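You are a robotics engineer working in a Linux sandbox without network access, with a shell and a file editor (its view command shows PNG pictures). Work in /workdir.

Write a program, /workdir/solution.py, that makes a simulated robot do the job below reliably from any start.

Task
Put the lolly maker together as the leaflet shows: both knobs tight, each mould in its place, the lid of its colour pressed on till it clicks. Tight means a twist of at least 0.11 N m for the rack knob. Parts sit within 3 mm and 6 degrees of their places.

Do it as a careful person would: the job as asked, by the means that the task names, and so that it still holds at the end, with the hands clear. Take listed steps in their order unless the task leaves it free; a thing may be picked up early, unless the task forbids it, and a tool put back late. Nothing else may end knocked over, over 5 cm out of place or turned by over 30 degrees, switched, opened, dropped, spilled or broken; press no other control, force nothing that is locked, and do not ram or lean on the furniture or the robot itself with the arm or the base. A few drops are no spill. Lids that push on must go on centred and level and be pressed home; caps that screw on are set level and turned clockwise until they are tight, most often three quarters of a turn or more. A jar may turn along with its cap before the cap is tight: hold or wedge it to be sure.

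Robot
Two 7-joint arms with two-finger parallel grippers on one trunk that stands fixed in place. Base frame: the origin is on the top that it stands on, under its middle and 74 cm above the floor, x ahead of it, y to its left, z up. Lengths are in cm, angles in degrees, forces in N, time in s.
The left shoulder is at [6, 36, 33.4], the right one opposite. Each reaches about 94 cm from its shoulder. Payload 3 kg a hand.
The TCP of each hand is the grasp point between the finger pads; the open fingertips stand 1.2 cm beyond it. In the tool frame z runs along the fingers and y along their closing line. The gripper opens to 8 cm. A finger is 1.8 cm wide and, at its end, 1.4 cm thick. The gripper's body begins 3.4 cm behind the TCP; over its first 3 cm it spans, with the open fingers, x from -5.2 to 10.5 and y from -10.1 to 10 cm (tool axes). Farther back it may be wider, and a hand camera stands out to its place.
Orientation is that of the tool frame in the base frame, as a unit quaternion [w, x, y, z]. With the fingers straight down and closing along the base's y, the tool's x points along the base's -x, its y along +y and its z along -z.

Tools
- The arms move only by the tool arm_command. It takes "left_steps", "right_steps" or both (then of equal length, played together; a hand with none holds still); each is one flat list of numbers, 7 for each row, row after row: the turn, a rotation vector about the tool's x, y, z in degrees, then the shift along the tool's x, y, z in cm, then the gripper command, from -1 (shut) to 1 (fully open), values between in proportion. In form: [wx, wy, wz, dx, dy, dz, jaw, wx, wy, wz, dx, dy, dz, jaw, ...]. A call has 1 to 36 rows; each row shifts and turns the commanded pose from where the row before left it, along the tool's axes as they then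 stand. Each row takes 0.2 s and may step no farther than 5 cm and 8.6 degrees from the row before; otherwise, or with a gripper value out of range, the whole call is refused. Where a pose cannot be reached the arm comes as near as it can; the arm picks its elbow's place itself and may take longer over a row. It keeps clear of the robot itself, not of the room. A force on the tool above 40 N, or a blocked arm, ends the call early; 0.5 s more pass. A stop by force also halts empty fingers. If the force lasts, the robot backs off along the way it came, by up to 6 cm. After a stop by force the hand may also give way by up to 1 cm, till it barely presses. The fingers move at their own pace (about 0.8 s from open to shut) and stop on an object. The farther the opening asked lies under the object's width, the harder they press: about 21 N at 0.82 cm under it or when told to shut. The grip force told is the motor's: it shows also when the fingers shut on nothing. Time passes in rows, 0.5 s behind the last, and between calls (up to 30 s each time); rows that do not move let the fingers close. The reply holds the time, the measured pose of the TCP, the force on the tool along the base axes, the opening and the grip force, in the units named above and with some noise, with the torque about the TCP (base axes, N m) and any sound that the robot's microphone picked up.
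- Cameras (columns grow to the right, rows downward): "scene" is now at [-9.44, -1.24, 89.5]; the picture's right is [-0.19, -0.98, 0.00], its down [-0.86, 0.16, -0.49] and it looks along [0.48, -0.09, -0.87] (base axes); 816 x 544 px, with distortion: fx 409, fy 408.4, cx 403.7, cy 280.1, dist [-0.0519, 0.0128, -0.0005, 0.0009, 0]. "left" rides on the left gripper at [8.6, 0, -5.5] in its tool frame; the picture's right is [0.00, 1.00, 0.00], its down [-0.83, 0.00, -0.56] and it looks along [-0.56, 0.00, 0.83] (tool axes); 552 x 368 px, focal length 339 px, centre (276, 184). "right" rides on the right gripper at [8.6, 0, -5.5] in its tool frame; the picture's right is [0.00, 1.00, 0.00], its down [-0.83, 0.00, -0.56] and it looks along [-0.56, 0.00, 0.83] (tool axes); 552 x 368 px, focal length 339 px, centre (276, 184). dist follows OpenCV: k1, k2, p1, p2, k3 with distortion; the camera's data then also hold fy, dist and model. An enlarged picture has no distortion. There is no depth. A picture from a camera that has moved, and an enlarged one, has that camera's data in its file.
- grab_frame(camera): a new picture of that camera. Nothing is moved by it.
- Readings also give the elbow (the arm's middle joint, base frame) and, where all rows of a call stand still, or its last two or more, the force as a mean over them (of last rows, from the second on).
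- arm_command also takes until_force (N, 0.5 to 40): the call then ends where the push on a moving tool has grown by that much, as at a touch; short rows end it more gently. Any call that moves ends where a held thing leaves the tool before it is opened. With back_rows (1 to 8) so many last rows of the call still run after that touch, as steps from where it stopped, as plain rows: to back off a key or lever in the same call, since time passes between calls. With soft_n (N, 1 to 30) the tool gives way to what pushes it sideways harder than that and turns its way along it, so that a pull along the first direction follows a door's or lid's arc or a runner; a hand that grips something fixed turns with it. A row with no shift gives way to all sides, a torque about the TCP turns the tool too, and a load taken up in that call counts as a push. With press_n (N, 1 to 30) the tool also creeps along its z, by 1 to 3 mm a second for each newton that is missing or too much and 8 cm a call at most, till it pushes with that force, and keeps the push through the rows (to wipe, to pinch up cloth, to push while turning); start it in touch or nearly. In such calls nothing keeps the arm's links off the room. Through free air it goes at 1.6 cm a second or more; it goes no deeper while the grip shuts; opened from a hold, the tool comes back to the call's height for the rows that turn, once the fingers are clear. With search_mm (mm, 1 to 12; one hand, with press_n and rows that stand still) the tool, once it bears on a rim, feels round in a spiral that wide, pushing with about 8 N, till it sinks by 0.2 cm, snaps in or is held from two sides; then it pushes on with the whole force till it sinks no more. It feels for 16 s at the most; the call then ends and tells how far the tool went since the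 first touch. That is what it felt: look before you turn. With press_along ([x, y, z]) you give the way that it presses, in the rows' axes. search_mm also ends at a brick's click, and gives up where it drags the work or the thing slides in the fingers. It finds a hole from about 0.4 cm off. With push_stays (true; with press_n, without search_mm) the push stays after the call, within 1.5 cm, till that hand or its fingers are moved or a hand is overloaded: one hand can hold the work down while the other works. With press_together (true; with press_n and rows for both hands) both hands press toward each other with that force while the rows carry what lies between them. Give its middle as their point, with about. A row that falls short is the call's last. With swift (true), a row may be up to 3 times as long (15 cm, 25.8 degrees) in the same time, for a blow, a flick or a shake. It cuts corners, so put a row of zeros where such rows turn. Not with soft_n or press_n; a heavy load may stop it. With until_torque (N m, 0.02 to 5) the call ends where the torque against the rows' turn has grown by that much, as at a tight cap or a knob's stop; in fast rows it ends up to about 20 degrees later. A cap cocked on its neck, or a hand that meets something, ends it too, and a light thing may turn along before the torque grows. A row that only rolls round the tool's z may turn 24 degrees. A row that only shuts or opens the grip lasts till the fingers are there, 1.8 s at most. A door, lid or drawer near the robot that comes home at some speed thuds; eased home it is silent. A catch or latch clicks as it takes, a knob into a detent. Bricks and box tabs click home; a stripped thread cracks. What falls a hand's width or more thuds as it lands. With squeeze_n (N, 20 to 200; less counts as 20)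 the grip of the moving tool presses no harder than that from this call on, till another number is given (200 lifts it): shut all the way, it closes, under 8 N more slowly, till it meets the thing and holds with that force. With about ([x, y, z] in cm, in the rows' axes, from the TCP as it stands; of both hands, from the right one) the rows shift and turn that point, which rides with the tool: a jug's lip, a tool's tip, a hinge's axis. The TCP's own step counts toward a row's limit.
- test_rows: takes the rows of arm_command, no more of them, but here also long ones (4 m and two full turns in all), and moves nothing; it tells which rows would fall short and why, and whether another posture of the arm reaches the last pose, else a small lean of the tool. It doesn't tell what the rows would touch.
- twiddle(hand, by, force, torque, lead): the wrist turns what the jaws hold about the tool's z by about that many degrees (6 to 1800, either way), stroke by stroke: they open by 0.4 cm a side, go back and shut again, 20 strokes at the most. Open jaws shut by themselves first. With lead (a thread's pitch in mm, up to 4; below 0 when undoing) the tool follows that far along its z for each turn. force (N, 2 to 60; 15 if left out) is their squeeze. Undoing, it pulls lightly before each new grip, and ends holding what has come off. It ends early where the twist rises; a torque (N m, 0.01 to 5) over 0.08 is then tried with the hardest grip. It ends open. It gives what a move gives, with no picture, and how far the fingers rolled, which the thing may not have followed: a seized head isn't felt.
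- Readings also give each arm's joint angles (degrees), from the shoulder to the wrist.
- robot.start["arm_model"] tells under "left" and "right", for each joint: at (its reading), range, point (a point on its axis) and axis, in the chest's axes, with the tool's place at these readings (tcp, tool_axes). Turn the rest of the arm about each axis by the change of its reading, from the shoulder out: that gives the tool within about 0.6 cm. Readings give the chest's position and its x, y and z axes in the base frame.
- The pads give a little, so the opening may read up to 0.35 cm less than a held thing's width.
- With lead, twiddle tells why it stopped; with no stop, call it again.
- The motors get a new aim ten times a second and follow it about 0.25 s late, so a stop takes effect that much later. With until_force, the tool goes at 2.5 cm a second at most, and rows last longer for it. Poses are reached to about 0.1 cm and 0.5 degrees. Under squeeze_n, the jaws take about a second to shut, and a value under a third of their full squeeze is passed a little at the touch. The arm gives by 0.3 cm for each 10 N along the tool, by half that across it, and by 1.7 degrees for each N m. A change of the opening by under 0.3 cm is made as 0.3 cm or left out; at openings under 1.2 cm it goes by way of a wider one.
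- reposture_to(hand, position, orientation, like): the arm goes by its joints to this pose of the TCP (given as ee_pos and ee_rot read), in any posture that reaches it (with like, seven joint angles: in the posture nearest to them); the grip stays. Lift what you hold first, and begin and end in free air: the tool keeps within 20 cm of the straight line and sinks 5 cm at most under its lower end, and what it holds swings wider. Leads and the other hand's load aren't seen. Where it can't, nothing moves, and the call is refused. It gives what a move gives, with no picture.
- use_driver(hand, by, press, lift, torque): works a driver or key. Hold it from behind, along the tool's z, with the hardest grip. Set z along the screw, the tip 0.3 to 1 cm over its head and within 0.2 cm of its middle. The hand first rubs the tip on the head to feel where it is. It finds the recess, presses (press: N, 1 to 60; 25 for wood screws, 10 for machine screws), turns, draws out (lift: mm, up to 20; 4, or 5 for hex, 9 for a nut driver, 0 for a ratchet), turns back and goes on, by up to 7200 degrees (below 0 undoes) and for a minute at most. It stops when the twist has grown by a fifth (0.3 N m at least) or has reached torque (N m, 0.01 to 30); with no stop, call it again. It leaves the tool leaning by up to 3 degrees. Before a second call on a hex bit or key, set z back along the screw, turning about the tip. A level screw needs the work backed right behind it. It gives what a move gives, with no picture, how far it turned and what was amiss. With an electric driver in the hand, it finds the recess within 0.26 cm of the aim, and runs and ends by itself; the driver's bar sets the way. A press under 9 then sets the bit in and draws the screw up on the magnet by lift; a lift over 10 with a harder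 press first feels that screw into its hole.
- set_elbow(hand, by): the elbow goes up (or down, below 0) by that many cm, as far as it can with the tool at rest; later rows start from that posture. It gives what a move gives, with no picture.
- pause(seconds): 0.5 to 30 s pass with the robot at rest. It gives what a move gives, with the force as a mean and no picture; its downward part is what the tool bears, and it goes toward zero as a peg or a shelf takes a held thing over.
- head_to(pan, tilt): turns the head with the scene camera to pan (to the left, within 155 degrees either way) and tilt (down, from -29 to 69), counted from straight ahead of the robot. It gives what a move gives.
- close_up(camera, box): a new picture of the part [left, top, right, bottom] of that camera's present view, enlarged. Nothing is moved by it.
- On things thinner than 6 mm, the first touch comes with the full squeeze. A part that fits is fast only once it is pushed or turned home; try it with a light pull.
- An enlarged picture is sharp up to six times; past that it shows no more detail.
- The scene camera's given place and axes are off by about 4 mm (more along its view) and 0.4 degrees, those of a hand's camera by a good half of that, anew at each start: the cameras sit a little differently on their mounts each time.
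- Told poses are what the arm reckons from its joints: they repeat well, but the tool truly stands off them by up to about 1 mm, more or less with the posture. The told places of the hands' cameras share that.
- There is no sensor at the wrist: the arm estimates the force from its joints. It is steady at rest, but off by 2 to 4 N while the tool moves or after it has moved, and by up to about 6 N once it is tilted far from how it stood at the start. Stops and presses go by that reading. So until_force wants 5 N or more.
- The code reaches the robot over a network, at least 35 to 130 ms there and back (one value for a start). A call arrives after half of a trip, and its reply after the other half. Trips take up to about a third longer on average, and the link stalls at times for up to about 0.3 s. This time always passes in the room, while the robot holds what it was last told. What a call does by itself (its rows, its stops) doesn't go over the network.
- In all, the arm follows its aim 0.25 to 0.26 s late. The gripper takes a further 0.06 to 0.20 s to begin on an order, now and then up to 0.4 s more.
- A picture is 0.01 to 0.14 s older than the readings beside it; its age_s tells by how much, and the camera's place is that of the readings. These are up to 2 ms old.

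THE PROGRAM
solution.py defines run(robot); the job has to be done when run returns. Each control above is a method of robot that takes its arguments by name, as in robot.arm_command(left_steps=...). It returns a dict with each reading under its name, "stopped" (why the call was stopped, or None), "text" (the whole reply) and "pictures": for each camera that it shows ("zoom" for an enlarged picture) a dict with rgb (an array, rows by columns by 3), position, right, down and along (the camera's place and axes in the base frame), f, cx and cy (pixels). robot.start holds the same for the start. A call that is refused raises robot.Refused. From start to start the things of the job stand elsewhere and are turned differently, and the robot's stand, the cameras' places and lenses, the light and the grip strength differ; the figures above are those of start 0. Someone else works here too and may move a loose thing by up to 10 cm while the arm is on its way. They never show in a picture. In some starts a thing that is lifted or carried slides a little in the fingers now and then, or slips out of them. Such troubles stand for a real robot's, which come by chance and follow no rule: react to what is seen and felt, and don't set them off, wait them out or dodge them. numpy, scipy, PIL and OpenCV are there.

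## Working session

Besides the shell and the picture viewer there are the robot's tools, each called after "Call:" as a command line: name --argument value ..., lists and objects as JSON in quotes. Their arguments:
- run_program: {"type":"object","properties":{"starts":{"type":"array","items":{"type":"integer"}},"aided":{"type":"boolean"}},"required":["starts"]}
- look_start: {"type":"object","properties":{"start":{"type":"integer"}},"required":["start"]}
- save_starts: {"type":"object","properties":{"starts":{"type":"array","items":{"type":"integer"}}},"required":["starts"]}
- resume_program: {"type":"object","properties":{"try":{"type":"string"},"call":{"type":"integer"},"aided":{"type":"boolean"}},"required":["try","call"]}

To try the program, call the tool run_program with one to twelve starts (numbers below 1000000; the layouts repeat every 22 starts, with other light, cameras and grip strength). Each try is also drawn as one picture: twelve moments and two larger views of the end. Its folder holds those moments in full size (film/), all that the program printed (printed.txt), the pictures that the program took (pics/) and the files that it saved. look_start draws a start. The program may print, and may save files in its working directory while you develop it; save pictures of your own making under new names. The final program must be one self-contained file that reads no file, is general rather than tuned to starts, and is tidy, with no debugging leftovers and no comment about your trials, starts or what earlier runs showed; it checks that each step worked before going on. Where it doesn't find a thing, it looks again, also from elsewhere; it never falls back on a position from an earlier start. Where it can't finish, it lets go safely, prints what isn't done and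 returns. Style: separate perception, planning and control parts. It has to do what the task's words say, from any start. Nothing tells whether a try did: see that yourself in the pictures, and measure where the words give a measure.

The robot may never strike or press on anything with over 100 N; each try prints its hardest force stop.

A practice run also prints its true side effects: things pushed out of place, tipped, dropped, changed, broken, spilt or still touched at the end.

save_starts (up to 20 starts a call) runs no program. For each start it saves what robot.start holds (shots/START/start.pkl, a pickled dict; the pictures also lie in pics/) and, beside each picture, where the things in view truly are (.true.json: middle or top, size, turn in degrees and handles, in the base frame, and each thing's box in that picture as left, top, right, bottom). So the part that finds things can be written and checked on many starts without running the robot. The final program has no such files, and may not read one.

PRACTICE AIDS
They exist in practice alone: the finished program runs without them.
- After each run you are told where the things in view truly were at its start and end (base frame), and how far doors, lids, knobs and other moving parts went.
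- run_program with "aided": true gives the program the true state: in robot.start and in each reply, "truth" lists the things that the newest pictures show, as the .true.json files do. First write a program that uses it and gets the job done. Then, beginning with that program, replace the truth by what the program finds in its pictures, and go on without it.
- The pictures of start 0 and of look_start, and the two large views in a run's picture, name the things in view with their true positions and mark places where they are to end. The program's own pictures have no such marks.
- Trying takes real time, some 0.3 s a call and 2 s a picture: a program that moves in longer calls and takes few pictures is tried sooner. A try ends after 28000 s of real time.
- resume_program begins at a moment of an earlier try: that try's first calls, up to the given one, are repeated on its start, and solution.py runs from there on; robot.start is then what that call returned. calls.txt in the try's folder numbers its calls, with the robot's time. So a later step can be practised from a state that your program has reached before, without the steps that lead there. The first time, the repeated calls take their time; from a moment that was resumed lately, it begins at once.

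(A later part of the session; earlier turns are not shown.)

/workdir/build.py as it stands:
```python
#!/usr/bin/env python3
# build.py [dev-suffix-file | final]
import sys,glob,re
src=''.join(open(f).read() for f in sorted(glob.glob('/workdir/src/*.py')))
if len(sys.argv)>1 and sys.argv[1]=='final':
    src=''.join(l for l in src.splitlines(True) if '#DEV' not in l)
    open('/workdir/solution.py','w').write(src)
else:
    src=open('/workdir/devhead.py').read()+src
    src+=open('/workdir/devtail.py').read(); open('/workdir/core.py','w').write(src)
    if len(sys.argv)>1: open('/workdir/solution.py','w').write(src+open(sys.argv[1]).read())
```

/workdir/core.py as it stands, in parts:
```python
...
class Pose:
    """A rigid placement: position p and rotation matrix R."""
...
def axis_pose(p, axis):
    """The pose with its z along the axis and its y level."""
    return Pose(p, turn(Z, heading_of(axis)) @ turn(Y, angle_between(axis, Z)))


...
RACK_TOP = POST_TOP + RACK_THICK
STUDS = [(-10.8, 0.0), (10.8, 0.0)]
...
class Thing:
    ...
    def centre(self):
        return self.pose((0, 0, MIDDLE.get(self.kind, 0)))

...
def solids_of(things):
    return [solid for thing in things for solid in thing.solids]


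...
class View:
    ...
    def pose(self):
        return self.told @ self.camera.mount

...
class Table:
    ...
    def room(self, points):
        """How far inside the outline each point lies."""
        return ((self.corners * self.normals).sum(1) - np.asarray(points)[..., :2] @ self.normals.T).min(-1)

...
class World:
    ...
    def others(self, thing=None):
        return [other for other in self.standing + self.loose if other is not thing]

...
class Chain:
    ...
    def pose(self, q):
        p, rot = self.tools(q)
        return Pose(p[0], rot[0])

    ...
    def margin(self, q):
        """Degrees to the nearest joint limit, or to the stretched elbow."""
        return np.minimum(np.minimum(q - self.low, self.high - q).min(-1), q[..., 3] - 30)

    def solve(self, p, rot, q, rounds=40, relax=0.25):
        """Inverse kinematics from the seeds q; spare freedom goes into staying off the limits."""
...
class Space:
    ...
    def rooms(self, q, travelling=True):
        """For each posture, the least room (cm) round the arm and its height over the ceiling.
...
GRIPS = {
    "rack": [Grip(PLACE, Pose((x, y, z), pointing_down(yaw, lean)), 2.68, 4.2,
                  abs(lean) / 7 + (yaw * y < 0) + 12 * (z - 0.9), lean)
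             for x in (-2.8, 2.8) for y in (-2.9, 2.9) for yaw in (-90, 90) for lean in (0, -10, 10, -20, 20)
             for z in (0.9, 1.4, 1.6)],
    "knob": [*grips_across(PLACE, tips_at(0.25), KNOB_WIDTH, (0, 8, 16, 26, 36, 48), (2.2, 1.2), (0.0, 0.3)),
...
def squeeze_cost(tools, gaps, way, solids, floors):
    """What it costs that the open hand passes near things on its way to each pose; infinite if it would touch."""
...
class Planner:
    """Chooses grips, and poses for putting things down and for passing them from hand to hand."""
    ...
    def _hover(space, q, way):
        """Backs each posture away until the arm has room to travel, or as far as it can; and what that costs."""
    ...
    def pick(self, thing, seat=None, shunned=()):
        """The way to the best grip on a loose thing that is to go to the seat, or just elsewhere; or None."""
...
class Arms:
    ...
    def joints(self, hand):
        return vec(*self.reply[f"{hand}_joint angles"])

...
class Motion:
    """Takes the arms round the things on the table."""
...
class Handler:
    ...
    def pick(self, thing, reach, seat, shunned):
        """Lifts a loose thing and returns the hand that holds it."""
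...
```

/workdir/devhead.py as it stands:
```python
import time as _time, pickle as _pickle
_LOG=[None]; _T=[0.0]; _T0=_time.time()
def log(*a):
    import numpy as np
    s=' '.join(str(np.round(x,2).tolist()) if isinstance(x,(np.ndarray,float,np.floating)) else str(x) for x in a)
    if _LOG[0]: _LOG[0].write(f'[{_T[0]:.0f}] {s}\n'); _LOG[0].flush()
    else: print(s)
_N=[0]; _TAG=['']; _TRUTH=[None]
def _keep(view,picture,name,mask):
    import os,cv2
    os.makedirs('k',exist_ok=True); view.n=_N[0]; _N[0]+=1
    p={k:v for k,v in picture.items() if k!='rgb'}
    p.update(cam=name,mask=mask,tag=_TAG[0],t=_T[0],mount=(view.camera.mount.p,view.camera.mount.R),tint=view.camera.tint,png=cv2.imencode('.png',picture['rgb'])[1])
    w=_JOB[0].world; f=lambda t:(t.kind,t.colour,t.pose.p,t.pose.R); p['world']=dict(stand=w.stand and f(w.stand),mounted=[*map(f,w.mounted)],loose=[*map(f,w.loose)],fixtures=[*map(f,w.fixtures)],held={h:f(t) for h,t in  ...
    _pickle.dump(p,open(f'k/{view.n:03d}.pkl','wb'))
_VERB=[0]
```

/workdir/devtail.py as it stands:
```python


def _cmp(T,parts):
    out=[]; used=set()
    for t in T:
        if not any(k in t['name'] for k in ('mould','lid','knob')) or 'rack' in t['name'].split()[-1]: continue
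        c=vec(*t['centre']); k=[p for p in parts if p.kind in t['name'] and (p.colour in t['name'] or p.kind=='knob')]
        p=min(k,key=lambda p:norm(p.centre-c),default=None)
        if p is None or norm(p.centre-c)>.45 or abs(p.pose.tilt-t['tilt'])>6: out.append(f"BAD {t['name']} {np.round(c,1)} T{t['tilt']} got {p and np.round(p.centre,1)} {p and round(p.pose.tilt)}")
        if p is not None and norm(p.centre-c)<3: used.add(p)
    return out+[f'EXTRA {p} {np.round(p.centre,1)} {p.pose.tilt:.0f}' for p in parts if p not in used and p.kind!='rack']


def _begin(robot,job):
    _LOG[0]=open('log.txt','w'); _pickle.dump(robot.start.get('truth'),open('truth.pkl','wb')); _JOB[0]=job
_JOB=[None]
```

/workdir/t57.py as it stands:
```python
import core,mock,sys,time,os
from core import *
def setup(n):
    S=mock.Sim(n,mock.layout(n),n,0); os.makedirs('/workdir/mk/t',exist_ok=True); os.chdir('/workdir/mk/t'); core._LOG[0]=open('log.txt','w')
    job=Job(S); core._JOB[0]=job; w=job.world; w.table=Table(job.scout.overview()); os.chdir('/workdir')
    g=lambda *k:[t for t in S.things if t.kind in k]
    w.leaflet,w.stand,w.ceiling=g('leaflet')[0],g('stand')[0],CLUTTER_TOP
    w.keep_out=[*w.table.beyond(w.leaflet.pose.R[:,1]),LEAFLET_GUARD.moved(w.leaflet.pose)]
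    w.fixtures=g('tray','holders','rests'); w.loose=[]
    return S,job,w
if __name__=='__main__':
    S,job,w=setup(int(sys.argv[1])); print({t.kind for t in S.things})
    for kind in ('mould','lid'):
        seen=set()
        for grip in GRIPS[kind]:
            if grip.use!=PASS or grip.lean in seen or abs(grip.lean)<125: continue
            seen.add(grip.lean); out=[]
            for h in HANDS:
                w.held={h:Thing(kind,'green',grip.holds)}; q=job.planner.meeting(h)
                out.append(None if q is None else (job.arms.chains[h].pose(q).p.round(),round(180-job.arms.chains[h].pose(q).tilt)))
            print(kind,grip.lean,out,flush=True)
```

```bash
cd /workdir; cat src/20_kin.py; cat src/32_motion.py
```

```text
# ======================================================================
# Planning: kinematics, clearance and paths
# ======================================================================

class Chain:
    """Kinematics and outline of one arm, on batches of joint angles."""

    EASY = vec(0, 0, 0, 115, 0, 65, -20)

    def __init__(self, model, chest):
        self.at = vec(*model["at"])
        self.low, self.high = np.array(model["range"], float).T
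        self.axes = unit(np.array(model["axis"], float))
        self.points = np.array(model["point"], float) + chest
        self.tool = Pose(vec(*model["tcp"]) + chest, Rotation.from_matrix(np.transpose(model["tool_axes"])).as_matrix())
        self.cross = np.array([np.cross(np.eye(3), a) for a in self.axes])
        self.shoulder = self.points[0]
        self.link, self.centres, self.radii = map(np.array, zip(*self._outline()))

    def _outline(self):
        """Balls that cover the arm, as (link, centre, radius)."""
        p, a = self.points, self.axes
        forearm = a[4] * np.sign(a[4] @ (p[4] - p[3]))
        below_elbow = p[4] - forearm * ((p[4] - p[3]) @ forearm)
        inward = -a[5] * np.sign(a[5][1] * p[0][1])    # the arms are mirror images
        runs = [(0, p[0] * (1, 1, 0) + 5 * Z, p[0] - 12 * Z, 4, 7.5),
                (1, p[1] - 6 * a[1], p[1] + 6 * a[1], 3, 7.0),
                (2, p[1] + 0.3 * (p[2] - p[1]), p[2] + 0.2 * (p[1] - p[2]), 4, 6.8),
                (3, p[3] - 5.5 * a[3], p[3] + 5.5 * a[3], 3, 6.5),
                (4, below_elbow + 3 * forearm, below_elbow + 17 * forearm, 4, 6.5),
                (5, p[4] - 15 * forearm + 4 * inward, p[4] + 7 * inward, 4, 5.5),
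                (5, p[4] - 15 * forearm, p[4], 3, 5.3),
                (6, self.tool((0, 0, -23)), self.tool((0, 0, -15)), 3, 5.0),
                (7, self.tool((0, -7, -9.5)), self.tool((0, 7, -9.5)), 4, 4.0),
                (7, self.tool((0, -8.3, -5.3)), self.tool((0, 8.3, -5.3)), 6, 2.9),
                (7, self.tool((-3.8, 0, -6.3)), self.tool((8.9, 0, -6.8)), 2, 2.5),
                (7, self.tool((0, -4.8, -0.7)), self.tool((0, 4.8, -0.7)), 5, 2.1)]
        return [(link, centre, radius) for link, start, end, count, radius in runs
                for centre in np.linspace(start, end, count)]

    def _motions(self, q):
        """How each link has moved from the model's posture: rotations and shifts."""
        angle = np.radians(np.atleast_2d(q) - self.at)[:, :, None, None]
        own = np.eye(3) + np.sin(angle) * self.cross + (1 - np.cos(angle)) * (self.cross @ self.cross)
        rots, shifts = [np.broadcast_to(np.eye(3), own[:, 0].shape)], [np.zeros((len(own), 3))]
        for i in range(7):
            rots.append(rots[i] @ own[:, i])
            shifts.append(shifts[i] + (rots[i] - rots[i + 1]) @ self.points[i])
        return np.stack(rots, 1), np.stack(shifts, 1)

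    def tools(self, q):
        rots, shifts = self._motions(q)
        return rots[:, 7] @ self.tool.p + shifts[:, 7], rots[:, 7] @ self.tool.R

    def pose(self, q):
        p, rot = self.tools(q)
        return Pose(p[0], rot[0])

    def balls(self, q):
        rots, shifts = self._motions(q)
        return np.einsum("nbij,bj->nbi", rots[:, self.link], self.centres) + shifts[:, self.link]

    def margin(self, q):
        """Degrees to the nearest joint limit, or to the stretched elbow."""
        return np.minimum(np.minimum(q - self.low, self.high - q).min(-1), q[..., 3] - 30)

    def solve(self, p, rot, q, rounds=40, relax=0.25):
        """Inverse kinematics from the seeds q; spare freedom goes into staying off the limits."""
        q = np.array(q, float)
        low, high = self.low + 1.5, self.high - 1.5
        low[3] = 31.0
        for k in range(rounds + 1):
            rots, shifts = self._motions(q)
            tcp = rots[:, 7] @ self.tool.p + shifts[:, 7]
            twist = Rotation.from_matrix(rot @ np.swapaxes(rots[:, 7] @ self.tool.R, 1, 2)).as_rotvec()
            error = np.hstack([(p - tcp) / 30, twist])
            if k == rounds:
                return q, (norm(error[:, :3]) < 0.002) & (norm(twist) < 0.005)
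            axes = np.einsum("njab,jb->nja", rots[:, :7], self.axes)
            points = np.einsum("njab,jb->nja", rots[:, :7], self.points) + shifts[:, :7]
            jac = np.concatenate([np.cross(axes, tcp[:, None] - points) / 30, axes], 2)
            room = np.minimum(q - low, high - q)
            give = np.clip(room / 6, 0.15, 1)[:, :, None]
            push = (np.exp((low - q) / 12) - np.exp((q - high) / 12)) + np.radians(self.EASY - q) * 0.08
            push *= relax * (k < rounds - 6)
            wanted = error - np.einsum("nja,nj->na", jac, push)
            normal = np.swapaxes(jac, 1, 2) @ (give * jac) + 4e-4 * np.eye(6)
            step = (give * jac @ np.linalg.solve(normal, wanted[..., None]))[..., 0] + push
            step /= np.maximum(1, np.abs(step).max(1, keepdims=True) / 0.45)
            q = np.clip(q + np.degrees(step), low, high)

    def shifted(self, q, by):
        """The postures that carry on from q when the tool is shifted, and whether they do."""
        p, rot = self.tools(q)
        after, solved = self.solve(p + by, rot, np.atleast_2d(q), rounds=16, relax=0.03)
        return after, solved & (np.abs(after - q).max(1) < 60)

    def seeds(self, p, rot, now):
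        """Starting postures for the inverse kinematics, several for each tool pose."""
        wrist = p - 20.7 * rot[:, :, 2] - self.shoulder
        bearing = np.degrees(np.arctan2(wrist[:, 1], wrist[:, 0])) * self.axes[0][2]
        seeds = [np.tile(now, (len(p), 1))]
        for roll, swung in ((-160, 0), (-45, 0), (70, 0), (-45, 70), (-45, -70)):
            seed = np.tile(vec(0, abs(swung) / 2, swung, 115 + abs(swung) / 2, -swung / 2, 65, roll), (len(p), 1))
            seed[:, 0] = bearing - swung
            seeds.append(seed)
        return np.stack(seeds, 1)


MAST = [Cone(axis_pose((0, 0, 0), Z), 0, 6.0, 8, 6.0),
        Cone(axis_pose((0, 0, 0), unit(vec(-0.15, 0, 1))), 0, 5.0, 95, 5.0)]


class Space:
    """What one arm has to keep clear of while the other one stands still."""

    SPARE = vec(1.2, 1.2, 3, 3, 3, 1, 1, 0.5)    # for each link, the further room that it keeps from the other arm

    def __init__(self, chain, solids, ceiling, other_chain, other_q, load, barred, leeway):
        self.chain, self.solids, self.ceiling, self.barred = chain, list(solids) + MAST, ceiling, barred
        self.other, self.other_arm = other_chain.balls(other_q), other_chain.link < 7
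        self.radii = chain.radii - leeway * (chain.link < 2)
        self.spans = (chain.radii[:, None] + other_chain.radii - leeway * (other_chain.link < 2)
                      + np.maximum.outer(self.SPARE[chain.link], self.SPARE[other_chain.link]))
        self.load = np.zeros((0, 4)) if load is None else balls_round(load)

    def rooms(self, q, travelling=True):
        """For each posture, the least room (cm) round the arm and its height over the ceiling.

        When the arm is not travelling, the gripper and its load are left to a finer check.
        """
        chain, link = self.chain, self.chain.link
        balls, radii, arm, hand = chain.balls(q), self.radii, (link >= 2) & (link < 7), link == 7
        wrist, shoulder, shunned = link >= 5, link <= 2, self.other_arm | travelling
        robot = np.min([self._apart(balls[:, wrist], balls[:, shoulder], radii[wrist, None] + radii[shoulder] - 0.5),
                        self._apart(balls[:, arm], self.other, self.spans[arm]),
                        self._apart(balls[:, hand], self.other[:, shunned], self.spans[hand][:, shunned])], 0)
        balls, radii = balls[:, arm | (hand & travelling)], radii[arm | (hand & travelling)]
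        if travelling:
            p, rot = chain.tools(q)
            balls = np.concatenate([balls, p[:, None] + self.load[:, :3] @ np.swapaxes(rot, 1, 2)], 1)
            radii = np.concatenate([radii, self.load[:, 3]])
        room, height = (distance_to(self.solids, balls, 14) - radii).min(1), (balls[..., 2] - radii).min(1)
        return np.array([np.min([room, robot, height], 0), height - self.ceiling * travelling])

    @staticmethod
    def _apart(a, b, spans):
        square = (a * a).sum(-1)[:, :, None] + (b * b).sum(-1)[:, None] - 2 * a @ np.swapaxes(b, 1, 2)
        return (np.sqrt(np.maximum(square, 0)) - spans).min((1, 2))

    def postures(self, poses, now, travelling=True):
        """Postures for the tool poses: for each, the index of its pose, its joint angles and its cost."""
        chain = self.chain
        p, rot = np.array([pose.p for pose in poses]), np.array([pose.R for pose in poses])
        seeds = chain.seeds(p, rot, now)
        index = np.repeat(np.arange(len(poses)), seeds.shape[1])
        q, solved = chain.solve(p[index], rot[index], seeds.reshape(-1, 7))
        _, distinct = np.unique(np.column_stack([index, np.rint(q / 25)])[solved], axis=0, return_index=True)
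        index, q = index[solved][distinct], q[solved][distinct]
        cost = self.cost(q, now, travelling) if len(q) else np.zeros(0)
        usable = np.isfinite(cost)
        return index[usable], q[usable], cost[usable]

    def cost(self, q, now, travelling=True):
        room, margin = self.rooms(q, travelling).min(0), self.chain.margin(q)
        cost = (12 / (margin + 1) + 3 / np.maximum(room, 0.1) + np.abs(q - now) @ vec(1, 1, 1, 1, 1, 1, 0.6) / 400
                + np.maximum(np.abs(q[:, [2, 4]]) - 60, 0).sum(1) / 100
                + np.maximum(np.abs(q[:, 2]) - 100, 0) / 15 + np.maximum(-35 - q[:, 1], 0) / 10
                + np.maximum(-10 - q[:, 5], 0) / 3
                + np.maximum(q[:, 0] + q[:, 2] * np.cos(np.radians(q[:, 1])) - 30, 0) / 35 + self.shunning(q))
        return np.where((room > 1.0) & (margin > 2.5), cost, np.inf)

    def shunning(self, q):
        """What it costs that postures are like those which the arm has failed to get to."""
        return sum(10 * (np.abs(q - barred)[:, :5].max(1) < 22) for barred in self.barred)

    def path(self, start, goal, wanted=2.5):
        """Waypoints from one posture to another, or None."""
        ends = self.rooms(np.array([start, goal])).T - 0.2

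        def is_free(a, b):
            steps = np.linspace(a, b, int(np.abs(b - a).max() / 2.5) + 2)
            eased = [end[:, None] + np.abs(steps - q).max(1) / 12 for end, q in zip(ends, (start, goal))]
            return (self.rooms(steps) >= np.minimum(wanted, np.minimum(*eased))).all()

        if len(self.load):
            route = self._straight(start, goal, is_free)
            if route:
                return route[1:]
        route = [start, goal] if is_free(start, goal) else self._straight(start, goal, is_free)
        route = route or self._explore(start, goal, is_free)
        if route is None:
            return None
        short = [route[0]]
        while len(route) > 1:
            route = route[max(k for k in range(1, len(route)) if k == 1 or is_free(route[0], route[k])):]
            short.append(route[0])
        return short[1:]

    def _straight(self, start, goal, is_free):
        """Tries to take the tool along the straight line, then along ever higher arches."""
        ends = self.chain.tools(np.array([start, goal]))[0]
        count = int(norm(ends[1] - ends[0]) / 20 + np.abs(goal - start)[:6].max() / 70) + 1
        for rise in (0, 2, 5, 9, 14, 22):
            postures, places = np.linspace(start, goal, count + 1), np.linspace(*ends, count + 1)
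            vias, _ = self.chain.shifted(postures, places + rise * Z - self.chain.tools(postures)[0])
            for route in ([start, *vias[1:-1], goal], [start, *vias, goal]):
                if all(is_free(a, b) for a, b in itertools.pairwise(route)):
                    return route
        return None

    def _explore(self, start, goal, is_free):
        """Grows a tree of free moves from both ends until they meet."""
        random = np.random.default_rng(0)
        low = np.maximum(np.minimum(start, goal) - 45, self.chain.low + 4)
        high = np.minimum(np.maximum(start, goal) + 45, self.chain.high - 4)
        trees = [[[start]], [[goal]]]
        for k in range(800):
            grown, waiting = trees[k % 2], trees[1 - k % 2]
            aim = random.uniform(low, high)
            branch = min(grown, key=lambda b: norm(b[-1] - aim))
            new = branch[-1] + unit(aim - branch[-1]) * min(45, norm(aim - branch[-1]))
            if is_free(branch[-1], new):
                grown.append(branch + [new])
                facing = min(waiting, key=lambda b: norm(b[-1] - new))
                if is_free(new, facing[-1]):
                    return (grown[-1] + facing[::-1])[::1 if k % 2 == 0 else -1]
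        return None


def balls_round(thing):
    """Balls (x, y, z, radius) that cover a held thing."""
    if thing.kind == "rack":
        balls = [(x, y, 0.4, 1.4) for x in np.linspace(-7.5, 7.5, 7) for y in np.linspace(-4.5, 4.5, 5)]
        balls += [(*stud, 0.4, 1.5) for stud in STUDS]
    else:
        along_axis = {"mould": ((1, 1.7), (3.3, 1.8), (5.6, 2.0)), "knob": ((0.75, 1.5),),
                      "lid": ((-4.2, 0.8), (-2.5, 0.8), (0.2, 2.1), (2.6, 1.1))}
        balls = [(0, 0, z, radius) for z, radius in along_axis[thing.kind]]
    balls = np.array(balls, float)
    return np.column_stack([thing.pose(balls[:, :3]), balls[:, 3]])


def viewing(target, heading, elevation, distance):
    """The tool pose at which the hand's camera looks down on the target from that distance."""
    rot = pointing_down(heading, elevation - 90 + CAMERA_PITCH)
    return Pose(target - direction(heading, 90 + elevation) * distance - rot @ CAMERA_AT, rot)


def viewpoints(target, distance, earlier, solids):
    """Tool poses for a look at the target, and a cost for each: clear lines unlike the earlier ones are cheap."""
    ways = [(heading, elevation) for heading in range(0, 360, 30) for elevation in (48, 60, 72, 86)]
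    poses = [viewing(target, heading, elevation, distance) for heading, elevation in ways]
    costs = []
    for pose, (_, elevation) in zip(poses, ways):
        eye = pose(CAMERA_AT)
        apart = min([angle_between(eye - target, view.pose.p - target) for view in earlier], default=90)
        costs.append(abs(elevation - 64) / 15 + max(50 - apart, 0) / 8
                     + 8 * hidden_by(solids, target + circle(0.8, 0.5, 4), eye).mean())
    return poses, np.array(costs)


class Motion:
    """Takes the arms round the things on the table."""

    PARKED = vec(-30, -15, 0, 105, 0, 88, -20)

    def __init__(self, arms, world):
        self.arms, self.world = arms, world
        self.barred = {hand: [] for hand in HANDS}    # the postures that an arm has failed to get to
        self.leeway = 0.0    # how much nearer than usual the hands may come to the arms' feet

    def space(self, hand, other_q=None, load=None):
        """The room for one arm, with the other one where it is or at other_q."""
        other, chains, world = other_hand(hand), self.arms.chains, self.world
        other_q = self.arms.joints(other) if other_q is None else other_q
        things = world.others()
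        if other in world.held:
            things.append(world.held[other].at(chains[other].pose(other_q) @ world.held[other].pose))
        return Space(chains[hand], solids_of(things) + world.keep_out, world.ceiling, chains[other], other_q,
                     load or world.held.get(hand), self.barred[hand], self.leeway)

    def check_grip(self, hand):
        if hand in self.world.held and self.arms.gap(hand) < EMPTY:
            raise Trouble(f"the {self.world.held.pop(hand)} slipped out of the {hand} hand")

    def move(self, hand, goal, step, **options):
        """Goes straight to a tool pose and returns why it stopped early; a blocked arm is not tried that way again."""
        stopped = self.arms.move(hand, goal, step, **options)
        self.check_grip(hand)
        if stopped and "blocked" in stopped:
            self.barred[hand].append(self.arms.joints(hand))
            raise Trouble(f"the {hand} arm is blocked")
        return stopped

    def go(self, hand, q):
        """Moves one arm to a posture."""
        arms, failure = self.arms, "does not arrive"
        goal = arms.chains[hand].pose(q)
        for _ in range(3):
            path = self.space(hand).path(arms.joints(hand), q)
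            if path is None:
                failure = "finds no way"
                break
            stopped = next(filter(None, (arms.take_posture(hand, via) for via in path)), None)
            self.check_grip(hand)
            if stopped and ("force" in stopped or "blocked" in stopped):
                failure = "met something on its way"
                break
            pose = arms.pose(hand)
            if norm(pose.p - goal.p) < 0.7 and norm(rotvec(pose.R.T @ goal.R)) < 3:
                return
        self.barred[hand].append(q)
        raise Trouble(f"the {hand} arm {failure}")

    def park(self, hand):
        if np.abs(self.arms.joints(hand) - self.PARKED).max() > 8:
            self.go(hand, self.PARKED)

    def choices(self, hand, poses, costs):
        """The cost and posture of each way to any of the tool poses, the cheapest first, with the other arm parked."""
        index, q, effort = self.space(hand, self.PARKED).postures(poses, self.arms.joints(hand))
        easy = self.arms.chains[hand].margin(q) > 6
        return sorted(zip((np.take(costs, index) + effort)[easy], q[easy]), key=lambda choice: choice[0])
```

View /workdir/runs/055_start262/film.png

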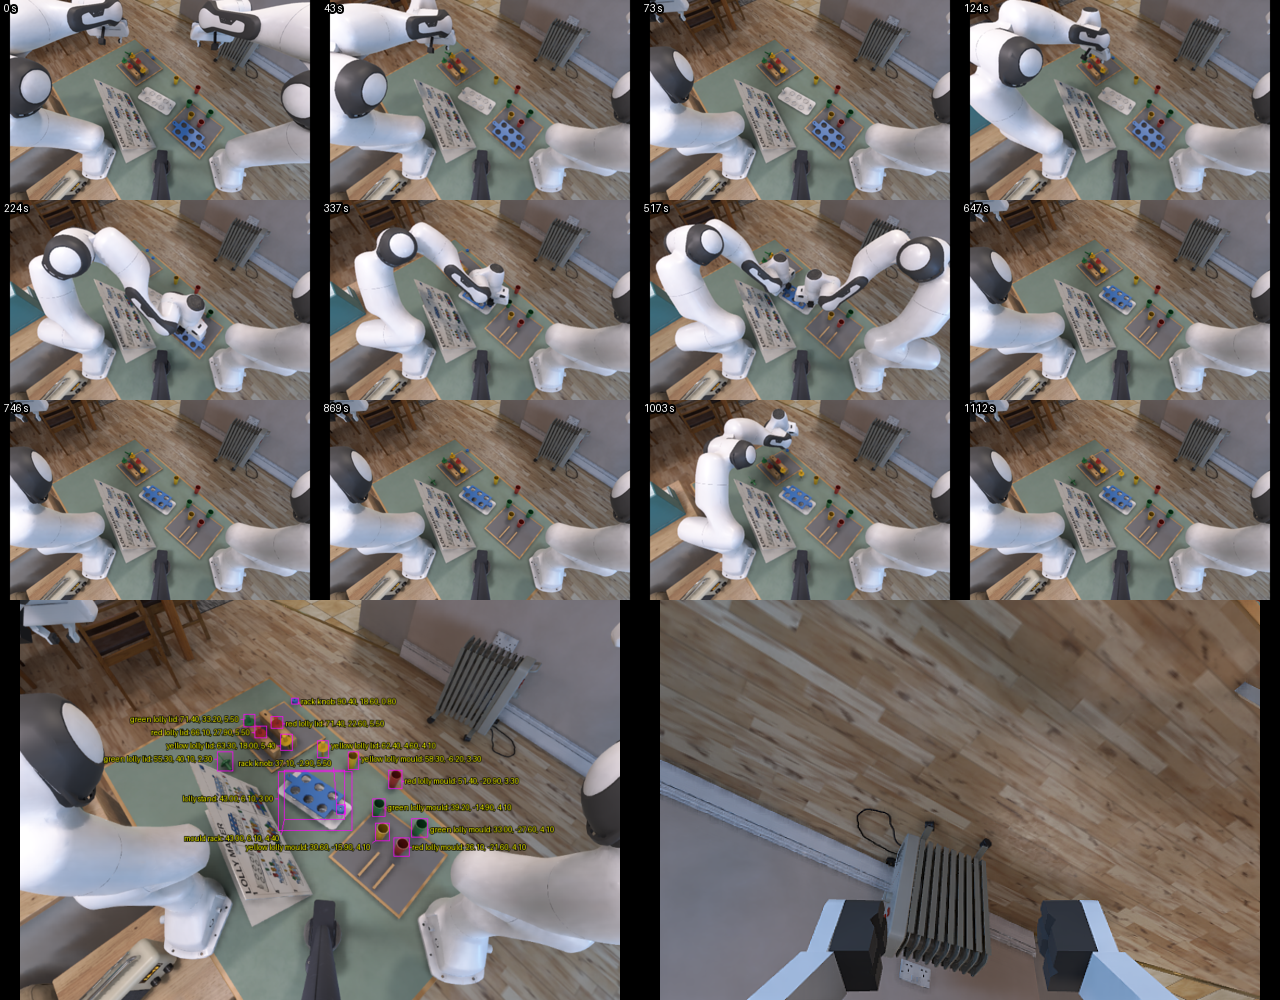

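```bash
cd /workdir; ./build.py >/dev/null; cat > t60.py <<'EOF'
import sys,time
from t57 import *
S,job,w=setup(20)
print([(t.kind,t.colour,t.centre.round(1)) for t in S.things])
w.loose=[t for t in S.things if t.kind in('knob','mould','lid')]
knob=max((t for t in w.loose if t.kind=='knob'),key=lambda t:t.centre[0])
print(knob.pose.p, w.ceiling)
seat=Pose((*STUDS[1],RACK_TOP))
for alone in (0,1):
    if alone: w.loose=[knob]
    t=time.time(); r=job.planner.pick(knob,seat); print(alone, r and (r.hand,r.grip.use,r.grip.lean,r.cost,r.q.round(),r.way),time.time()-t)
# diagnose
w.loose=[t for t in S.things if t.kind in('knob','mould','lid')]
frame=axis_pose(knob.pose.p,knob.pose.axis)
grips=[g for g in GRIPS['knob'] if (frame.R@g.tool.axis)[2]<-0.62]
tools=[frame@g.tool for g in grips]
things=w.others(knob)+[knob]
floors=[t for t in things if t.kind=='tray']
solids=solids_of(t for t in things if t not in floors)+w.keep_out
sq=squeeze_cost(tools,[g.gap for g in grips],Z,solids,solids_of(floors))
space=job.motion.space('left',Motion.PARKED)
ch=space.chain
for g,t,s in zip(grips,tools,sq):
    if g.gap<4.8: continue
    seeds=ch.seeds(t.p[None],t.R[None],job.arms.joints('left'))[0]
    q,ok=ch.solve(np.tile(t.p,(len(seeds),1)),np.tile(t.R,(len(seeds),1,1)),seeds)
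    if ok.any():
        q=q[ok]; room=space.rooms(q,False); m=ch.margin(q); k=np.argmax(np.minimum(room.min(0),m))
        hv,c=Planner._hover(space,q,Z)
        print(g.use,g.lean,(t.axis).round(2),'z',t.p[2].round(2),'sq',round(s,1),'room',room[:,k].round(1),'margin',m[k].round(1),q[k].round(),'hover',c.min().round(1))
EOF
OMP_NUM_THREADS=1 python t60.py 2>&1 | cut -c1-900 | head -120
```

```text
[('leaflet', 'grey', array([27.4, 15.9,  0. ])), ('stand', 'white', array([42.4,  6.4,  0. ])), ('holders', 'wood', array([71.6, 22.7, -0. ])), ('tray', 'wood', array([71.6, 22.7, -0. ])), ('tray', 'wood', array([ 23.8, -18.9,   0. ])), ('rack', 'blue', array([ 19.4, -14.7,   1.8])), ('mould', 'red', array([ 26.1, -21.6,   4.1])), ('mould', 'yellow', array([58.3, -6.2,  3.3])), ('mould', 'green', array([ 33. , -27.6,   4.1])), ('mould', 'green', array([ 39.2, -14.9,   4.1])), ('mould', 'red', array([ 51.4, -20.9,   3.3])), ('mould', 'yellow', array([ 30.6, -15.9,   4.1])), ('knob', 'blue', array([82. , 12.9,  0.8])), ('knob', 'blue', array([90.4, 18.5,  0.8])), ('lid', 'red', array([71.4, 22.6,  5.5])), ('lid', 'yellow', array([63.3, 18. ,  5.4])), ('lid', 'green', array([71.4, 33.2,  5.5])), ('lid', 'green', array([83.5, 32.7,  2.2])), ('lid', 'red', array([66.1, 27.9,  5.5])), ('lid', 
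[9.04e+01 1.85e+01 5.00e-02] 9.8
0 ('left', 'place', -26, np.float64(8.579822561921882), array([ 21.,  64., -16.,  57.,  11.,  35.,  10.]), array([0., 0., 1.])) 3.1738860607147217
1 ('left', 'place', -26, np.float64(8.579822561921882), array([ 21.,  64., -16.,  57.,  11.,  35.,  10.]), array([0., 0., 1.])) 3.1816420555114746
place -48 [ 0.74  0.   -0.67] z 1.77 sq inf room [-2.3  3. ] margin 16.5 [ 27.  83. -24.  56.  26.  -1.   7.] hover inf
place -48 [ 0.74  0.   -0.67] z 1.97 sq inf room [-1.9  3.3] margin 17.3 [ 28.  82. -24.  57.  28.  -1.   5.] hover inf
place -48 [ 0.72  0.19 -0.67] z 1.77 sq inf room [-2.7  3. ] margin 18.7 [ 26.  80. -28.  55. -26.  10.  70.] hover inf
place -48 [ 0.72  0.19 -0.67] z 1.97 sq inf room [-2.4  3.2] margin 19.6 [ 27.  79. -28.  56. -27.  10.  70.] hover 0.2
place -48 [ 0.64  0.37 -0.67] z 1.77 sq inf room [-1.   4.4] margin 15.2 [ 25.  82. -23.  45. -35.  29.  85.] hover 0.3
place -48 [ 0.64  0.37 -0.67] z 1.97 sq inf room [-0.8  4.6] margin 16.9 [ 25.  81. -23.  47. -36.  29.  86.] hover 0.2
place -48 [ 0.37 -0.64 -0.67] z 1.77 sq inf room [-7.   6.8] margin 5.4 [ -1.  87.  22.  35.  33.  39. -86.] hover inf
place -48 [ 0.37 -0.64 -0.67] z 1.97 sq inf room [-5.9  7. ] margin 7.2 [  2.  84.  14.  37.  44.  40. -90.] hover inf
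place -48 [ 0.53 -0.53 -0.67] z 1.77 sq inf room [-1.9  6.8] margin 18.4 [  8.  78.   5.  48.  61.  25. -88.] hover 0.3
place -48 [ 0.53 -0.53 -0.67] z 1.97 sq inf room [-1.5  7. ] margin 19.8 [  8.  77.   5.  50.  63.  25. -89.] hover 0.2
place -48 [ 0.64 -0.37 -0.67] z 1.77 sq inf room [-0.2  6.8] margin 20.5 [ 13.  78.   3.  50.  65.  11. -78.] hover 0.3
place -48 [ 0.64 -0.37 -0.67] z 1.97 sq inf room [0.2 7. ] margin 21.8 [ 13.  77.   2.  52.  67.  11. -79.] hover 0.2
place -48 [ 0.72 -0.19 -0.67] z 1.77 sq inf room [-0.4  5.8] margin 18.9 [ 17.  80.  -2.  52.  49.  -0. -46.] hover 0.3
place -48 [ 0.72 -0.19 -0.67] z 1.97 sq inf room [-0.   6.2] margin 19.7 [ 18.  79.  -2.  53.  52.  -0. -49.] hover 0.2
place -36 [ 0.59  0.   -0.81] z 1.8 sq inf room [-0.9  6.5] margin 22.0 [ 13.  77.  -4.  53. -16.  15.  28.] hover 0.2
place -36 [ 0.59  0.   -0.81] z 2.04 sq inf room [-0.6  6.8] margin 23.0 [ 13.  76.  -4.  55. -17.  15.  29.] hover 0.2
place -36 [ 0.57  0.15 -0.81] z 1.8 sq inf room [0.5 6.6] margin 18.9 [ 18.  79. -12.  49. -20.  23.  51.] hover 0.2
place -36 [ 0.57  0.15 -0.81] z 2.04 sq inf room [0.8 6.8] margin 20.5 [ 18.  78. -12.  50. -21.  23.  51.] hover 0.2
place -36 [ 0.51  0.29 -0.81] z 1.8 sq inf room [-0.1  7.1] margin 5.7 [ 22.  85. -20.  36. -15.  38.  64.] hover 0.3
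place -36 [ 0.51  0.29 -0.81] z 2.04 sq inf room [0.4 7.4] margin 8.4 [ 21.  83. -17.  38. -19.  37.  66.] hover 0.3
place -36 [ 0.42 -0.42 -0.81] z 1.8 sq inf room [-2.5  8.9] margin 14.0 [  8.  80.   4.  44.  34.  31. -63.] hover 0.3
place -36 [ 0.42 -0.42 -0.81] z 2.04 sq inf room [-2.   9.2] margin 15.7 [  9.  79.   3.  46.  36.  30. -64.] hover 0.3
place -36 [ 0.51 -0.29 -0.81] z 1.8 sq inf room [0.  8.9] margin 20.4 [ 13.  78.  -2.  50.  35.  21. -46.] hover 0.2
place -36 [ 0.51 -0.29 -0.81] z 2.04 sq inf room [0.4 9.2] margin 21.8 [ 14.  77.  -3.  52.  37.  20. -47.] hover 0.2
place -36 [ 0.57 -0.15 -0.81] z 1.8 sq inf room [-0.9  8.4] margin 21.2 [ 19.  78. -10.  53.  29.  15. -21.] hover 0.2
place -36 [ 0.57 -0.15 -0.81] z 2.04 sq inf room [-0.6  8.7] margin 22.1 [ 19.  77. -11.  54.  31.  15. -22.] hover 0.2
place -26 [ 0.44  0.   -0.9 ] z 1.77 sq 0.0 room [ 0.4 10.3] margin 11.1 [ 19.  82. -14.  41.  11.  33.  12.] hover 0.3
place -26 [ 0.44  0.   -0.9 ] z 2.04 sq 0.0 room [ 1.1 10.5] margin 13.2 [ 20.  81. -16.  43.  13.  32.  11.] hover 0.3
place -26 [ 0.42  0.11 -0.9 ] z 2.04 sq inf room [-0.1 10.2] margin 5.2 [ 19.  84. -16.  35.   2.  39.  35.] hover 0.3
place -26 [ 0.38 -0.22 -0.9 ] z 1.77 sq 0.0 room [-2.3 10.3] margin 8.3 [ 11.  82.  -1.  38.  16.  36. -29.] hover 0.3
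place -26 [ 0.38 -0.22 -0.9 ] z 2.04 sq 0.0 room [-1.5 10.5] margin 10.7 [ 12.  81.  -3.  41.  19.  35. -31.] hover 0.3
place -26 [ 0.42 -0.11 -0.9 ] z 1.77 sq 0.0 room [-0.2 10.3] margin 12.3 [ 16.  81.  -9.  42.  16.  32. -10.] hover 0.3
place -26 [ 0.42 -0.11 -0.9 ] z 2.04 sq 0.0 room [ 0.4 10.5] margin 14.3 [ 17.  80. -10.  44.  18.  31. -11.] hover 0.3
place 26 [ 0.38 -0.22 -0.9 ] z 1.77 sq 0.0 room [-5.6 10.3] margin 7.8 [   0.   85.   27.   38.  -22.   36. -197.] hover inf
place 26 [ 0.38 -0.22 -0.9 ] z 2.04 sq 0.0 room [-5.6 10.5] margin 10.2 [  -1.   84.   28.   40.  -24.   36. -196.] hover inf
place 26 [ 0.42 -0.11 -0.9 ] z 1.77 sq 0.0 room [-3.5 10.3] margin 12.3 [   5.   81.   14.   42.  -17.   32. -178.] hover inf
place 26 [ 0.42 -0.11 -0.9 ] z 2.04 sq 0.0 room [-3.3 10.5] margin 14.3 [   5.   80.   14.   44.  -18.   31. -178.] hover inf
place 26 [ 0.44 -0.   -0.9 ] z 1.77 sq 0.0 room [-1.9 10.2] margin 11.0 [  11.   81.    3.   41.  -14.   33. -159.] hover 0.3
place 26 [ 0.44 -0.   -0.9 ] z 2.04 sq 0.0 room [-1.6 10.4] margin 13.2 [  10.   80.    4.   43.  -15.   32. -159.] hover 0.3
place 26 [ 0.42  0.11 -0.9 ] z 2.04 sq inf room [-1.2 10.2] margin 5.1 [  16.   84.   -6.   35.  -11.   39. -142.] hover 0.3
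place 36 [ 0.42 -0.42 -0.81] z 1.8 sq 0.0 room [-0.3  8.9] margin 7.4 [ 17.  82. -16.  42.  58.  36. 112.] hover 1.0
place 36 [ 0.42 -0.42 -0.81] z 2.04 sq 0.0 room [0.3 9.2] margin 8.4 [ 17.  81. -16.  43.  59.  36. 111.] hover 1.0
place 36 [ 0.51 -0.29 -0.81] z 1.8 sq 0.0 room [-6.9  8.2] margin 14.8 [  -8.   84.   36.   50.  -36.   21. -193.] hover inf
place 36 [ 0.51 -0.29 -0.81] z 2.04 sq 0.0 room [-6.6  8.4] margin 15.6 [  -9.   83.   36.   52.  -36.   20. -192.] hover inf
place 36 [ 0.57 -0.15 -0.81] z 1.8 sq 0.0 room [-3.9  7.3] margin 20.3 [   1.   79.   16.   53.  -28.   15. -170.] hover inf
place 36 [ 0.57 -0.15 -0.81] z 2.04 sq 0.0 room [-3.5  7.5] margin 21.3 [   1.   78.   16.   55.  -29.   14. -169.] hover inf
place 36 [ 0.59 -0.   -0.81] z 1.8 sq 0.0 room [-1.   6.5] margin 21.8 [  10.   77.    2.   52.  -27.   16. -146.] hover 0.2
place 36 [ 0.59 -0.   -0.81] z 2.04 sq 0.0 room [-0.6  6.7] margin 22.8 [  10.   76.    2.   54.  -28.   16. -146.] hover 0.2
place 36 [ 0.57  0.15 -0.81] z 1.8 sq inf room [0.6 6.6] margin 18.6 [  17.   79.   -9.   49.  -24.   24. -128.] hover 0.2
place 36 [ 0.57  0.15 -0.81] z 2.04 sq inf room [0.9 6.9] margin 20.0 [  16.   77.   -7.   50.  -28.   24. -126.] hover 0.2
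place 36 [ 0.51  0.29 -0.81] z 1.8 sq inf room [0.1 7.2] margin 5.6 [  21.   85.  -16.   36.  -19.   38. -115.] hover 0.3
place 36 [ 0.51  0.29 -0.81] z 2.04 sq inf room [0.6 7.5] margin 8.4 [  20.   83.  -14.   38.  -23.   37. -113.] hover 0.3
place 48 [ 0.37 -0.64 -0.67] z 1.77 sq 0.0 room [-6.3  6.8] margin 3.7 [ 3. 86. 12. 34. 45. 41. 91.] hover inf
place 48 [ 0.37 -0.64 -0.67] z 1.97 sq 0.0 room [-5.  7.] margin 5.7 [ 6. 85.  3. 36. 56. 43. 88.] hover inf
place 48 [ 0.53 -0.53 -0.67] z 1.77 sq 0.0 room [-0.6  6.8] margin 17.5 [13. 79. -4. 47. 72. 29. 90.] hover 0.3
place 48 [ 0.53 -0.53 -0.67] z 1.97 sq 0.0 room [-0.2  7. ] margin 19.0 [13. 78. -5. 49. 73. 29. 89.] hover 0.3
place 48 [ 0.64 -0.37 -0.67] z 1.77 sq 0.0 room [0.3 6.8] margin 18.9 [ 17.  79.  -6.  49.  75.  15. 100.] hover 0.5
place 48 [ 0.64 -0.37 -0.67] z 1.97 sq 0.0 room [0.2 7. ] margin 20.3 [17. 78. -6. 51. 77. 15. 99.] hover 0.5
place 48 [ 0.72 -0.19 -0.67] z 1.77 sq 0.0 room [-4.9  2.1] margin 18.1 [   2.   81.   11.   54.  -38.   -2. -157.] hover inf
place 48 [ 0.72 -0.19 -0.67] z 1.97 sq 0.0 room [-4.5  2.2] margin 19.1 [   2.   80.   10.   55.  -39.   -2. -155.] hover inf
place 48 [ 0.74 -0.   -0.67] z 1.77 sq 0.0 room [-3.6  2.6] margin 20.1 [  11.   79.   -7.   52.  -53.    4. -115.] hover inf
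place 48 [ 0.74 -0.   -0.67] z 1.97 sq 0.0 room [-3.2  3. ] margin 21.0 [  12.   78.   -7.   53.  -55.    4. -113.] hover inf
place 48 [ 0.72  0.19 -0.67] z 1.77 sq inf room [-2.1  3.5] margin 20.1 [  22.   79.  -21.   53.  -40.   13. -103.] hover inf
place 48 [ 0.72  0.19 -0.67] z 1.97 sq inf room [-1.8  3.8] margin 21.0 [  22.   78.  -21.   54.  -41.   12. -103.] hover inf
place 48 [ 0.64  0.37 -0.67] z 1.77 sq inf room [-0.6  5.1] margin 12.5 [ 15.  81.   0.  43. -64.  36. -88.] hover 0.2
place 48 [ 0.64  0.37 -0.67] z 1.97 sq inf room [-0.3  5.4] margin 14.3 [ 14.  80.   1.  44. -65.  36. -87.] hover 0.2
move -45 [ 0.71  0.   -0.71] z 1.16 sq inf room [-2.5  3.5] margin 17.2 [ 27.  82. -23.  56.  25.   3.   8.] hover inf
move -45 [ 0.71  0.   -0.71] z 1.37 sq inf room [-2.1  3.8] margin 17.9 [ 27.  81. -23.  57.  27.   2.   6.] hover inf
move -45 [ 0.71  0.   -0.71] z 1.59 sq inf room [-1.8  4.1] margin 18.7 [ 28.  80. -23.  59.  28.   2.   4.] hover 0.2
move -45 [ 0.68  0.18 -0.71] z 1.16 sq inf room [-2.5  2.4] margin 14.9 [ 32.  84. -36.  55.   7.  11.  47.] hover 0.3
move -45 [ 0.68  0.18 -0.71] z 1.37 sq inf room [-2.3  2.6] margin 15.5 [ 33.  84. -37.  56.   8.  11.  46.] hover 0.2
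move -45 [ 0.68  0.18 -0.71] z 1.59 sq inf room [-2.1  2.8] margin 16.0 [ 34.  83. -37.  58.  10.  10.  45.] hover 0.2
move -45 [ 0.61  0.35 -0.71] z 1.16 sq inf room [-0.8  3.7] margin 13.1 [ 30.  86. -35.  45. -10.  28.  72.] hover 0.4
move -45 [ 0.61  0.35 -0.71] z 1.37 sq inf room [-0.6  4.6] margin 15.5 [ 24.  82. -21.  46. -32.  30.  81.] hover 0.2
move -45 [ 0.61  0.35 -0.71] z 1.59 sq inf room [-0.3  4.9] margin 17.2 [ 25.  81. -21.  47. -33.  29.  82.] hover 0.2
move -45 [ 0.35 -0.61 -0.71] z 1.16 sq inf room [-8.   6.8] margin 2.8 [ -3.  90.  31.  33.  16.  39. -79.] hover inf
move -45 [ 0.35 -0.61 -0.71] z 1.37 sq inf room [-6.9  7. ] margin 5.6 [ -0.  87.  21.  36.  29.  39. -83.] hover inf
move -45 [ 0.35 -0.61 -0.71] z 1.59 sq inf room [-5.9  7.2] margin 7.5 [  2.  84.  14.  37.  39.  40. -86.] hover inf
move -45 [ 0.5  -0.5  -0.71] z 1.16 sq inf room [-2.2  6.8] margin 17.9 [  8.  79.   6.  48.  54.  25. -82.] hover 0.3
move -45 [ 0.5  -0.5  -0.71] z 1.37 sq inf room [-1.8  7. ] margin 19.4 [  8.  78.   5.  49.  56.  25. -83.] hover 0.2
move -45 [ 0.5  -0.5  -0.71] z 1.59 sq inf room [-1.3  7.2] margin 20.7 [  8.  77.   5.  51.  57.  25. -84.] hover 0.2
move -45 [ 0.61 -0.35 -0.71] z 1.16 sq inf room [-0.9  6.8] margin 20.7 [ 13.  78.   3.  51.  56.  12. -69.] hover 0.3
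move -45 [ 0.61 -0.35 -0.71] z 1.37 sq inf room [-0.5  7. ] margin 21.7 [ 13.  77.   2.  53.  58.  12. -71.] hover 0.2
move -45 [ 0.61 -0.35 -0.71] z 1.59 sq inf room [-0.2  7.2] margin 22.6 [ 13.  76.   2.  54.  60.  12. -72.] hover 0.2
move -45 [ 0.68 -0.18 -0.71] z 1.16 sq inf room [-1.3  5.6] margin 19.4 [ 18.  80.  -5.  54.  42.   3. -38.] hover 0.3
move -45 [ 0.68 -0.18 -0.71] z 1.37 sq inf room [-1.   5.9] margin 20.3 [ 18.  79.  -5.  55.  45.   2. -40.] hover 0.2
move -45 [ 0.68 -0.18 -0.71] z 1.59 sq inf room [-0.6  6.3] margin 21.2 [ 18.  78.  -5.  56.  47.   2. -42.] hover 0.2
move 45 [ 0.35 -0.61 -0.71] z 1.16 sq inf room [-7.6  6.8] margin 1.3 [-0. 89. 23. 31. 26. 41. 99.] hover inf
move 45 [ 0.35 -0.61 -0.71] z 1.37 sq inf room [-6.2  7. ] margin 4.0 [ 3. 86. 11. 34. 41. 42. 95.] hover inf
move 45 [ 0.35 -0.61 -0.71] z 1.59 sq 0.0 room [-4.9  7.2] margin 5.9 [ 6. 84.  2. 36. 53. 43. 91.] hover inf
move 45 [ 0.5  -0.5  -0.71] z 1.16 sq inf room [-0.7  6.8] margin 16.6 [14. 80. -6. 47. 68. 29. 95.] hover 0.4
move 45 [ 0.5  -0.5  -0.71] z 1.37 sq inf room [-0.3  7. ] margin 18.1 [14. 78. -6. 48. 69. 29. 94.] hover 0.4
move 45 [ 0.5  -0.5  -0.71] z 1.59 sq 0.0 room [0.2 7.2] margin 19.6 [14. 77. -7. 50. 70. 29. 93.] hover 0.4
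move 45 [ 0.61 -0.35 -0.71] z 1.16 sq inf room [-0.3  6.8] margin 12.3 [ 19.  79. -10.  50.  72.  17. 107.] hover 0.9
move 45 [ 0.61 -0.35 -0.71] z 1.37 sq inf room [0. 7.] margin 13.5 [ 19.  78. -10.  51.  73.  17. 105.] hover 0.8
move 45 [ 0.61 -0.35 -0.71] z 1.59 sq 0.0 room [0.3 7.2] margin 14.7 [ 19.  77. -10.  52.  74.  17. 104.] hover 0.7
move 45 [ 0.68 -0.18 -0.71] z 1.16 sq inf room [-4.9  2.8] margin 18.4 [   1.   81.   13.   54.  -36.    2. -161.] hover inf
move 45 [ 0.68 -0.18 -0.71] z 1.37 sq inf room [-4.5  2.9] margin 19.4 [   1.   80.   12.   56.  -37.    1. -159.] hover inf
move 45 [ 0.68 -0.18 -0.71] z 1.59 sq 0.0 room [-4.   3.1] margin 20.3 [   1.   79.   12.   57.  -39.    1. -158.] hover inf
move 45 [ 0.71 -0.   -0.71] z 1.16 sq inf room [-3.1  2.5] margin 20.5 [  14.   79.   -9.   55.  -35.    4. -130.] hover inf
move 45 [ 0.71 -0.   -0.71] z 1.37 sq inf room [-2.9  2.8] margin 21.5 [  14.   78.   -9.   56.  -36.    3. -129.] hover inf
move 45 [ 0.71 -0.   -0.71] z 1.59 sq inf room [-2.6  3. ] margin 22.4 [  15.   77.  -10.   57.  -37.    3. -128.] hover inf
move 45 [ 0.68  0.18 -0.71] z 1.16 sq inf room [-1.8  4. ] margin 20.7 [  16.   78.  -10.   51.  -49.   17. -105.] hover inf
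move 45 [ 0.68  0.18 -0.71] z 1.37 sq inf room [-1.7  3.9] margin 21.1 [  21.   78.  -17.   54.  -38.   14. -108.] hover inf
move 45 [ 0.68  0.18 -0.71] z 1.59 sq inf room [-1.6  4.1] margin 22.0 [  21.   77.  -17.   55.  -39.   14. -107.] hover 0.2
move 45 [ 0.61  0.35 -0.71] z 1.16 sq inf room [-0.7  4.9] margin 11.7 [ 17.  82.  -5.  42. -52.  35. -94.] hover 0.2
move 45 [ 0.61  0.35 -0.71] z 1.37 sq inf room [-0.4  5.2] margin 13.5 [ 16.  81.  -4.  43. -54.  35. -93.] hover 0.2
move 45 [ 0.61  0.35 -0.71] z 1.59 sq inf room [-0.2  5.6] margin 15.1 [ 16.  80.  -3.  45. -56.  35. -92.] hover 0.2
```

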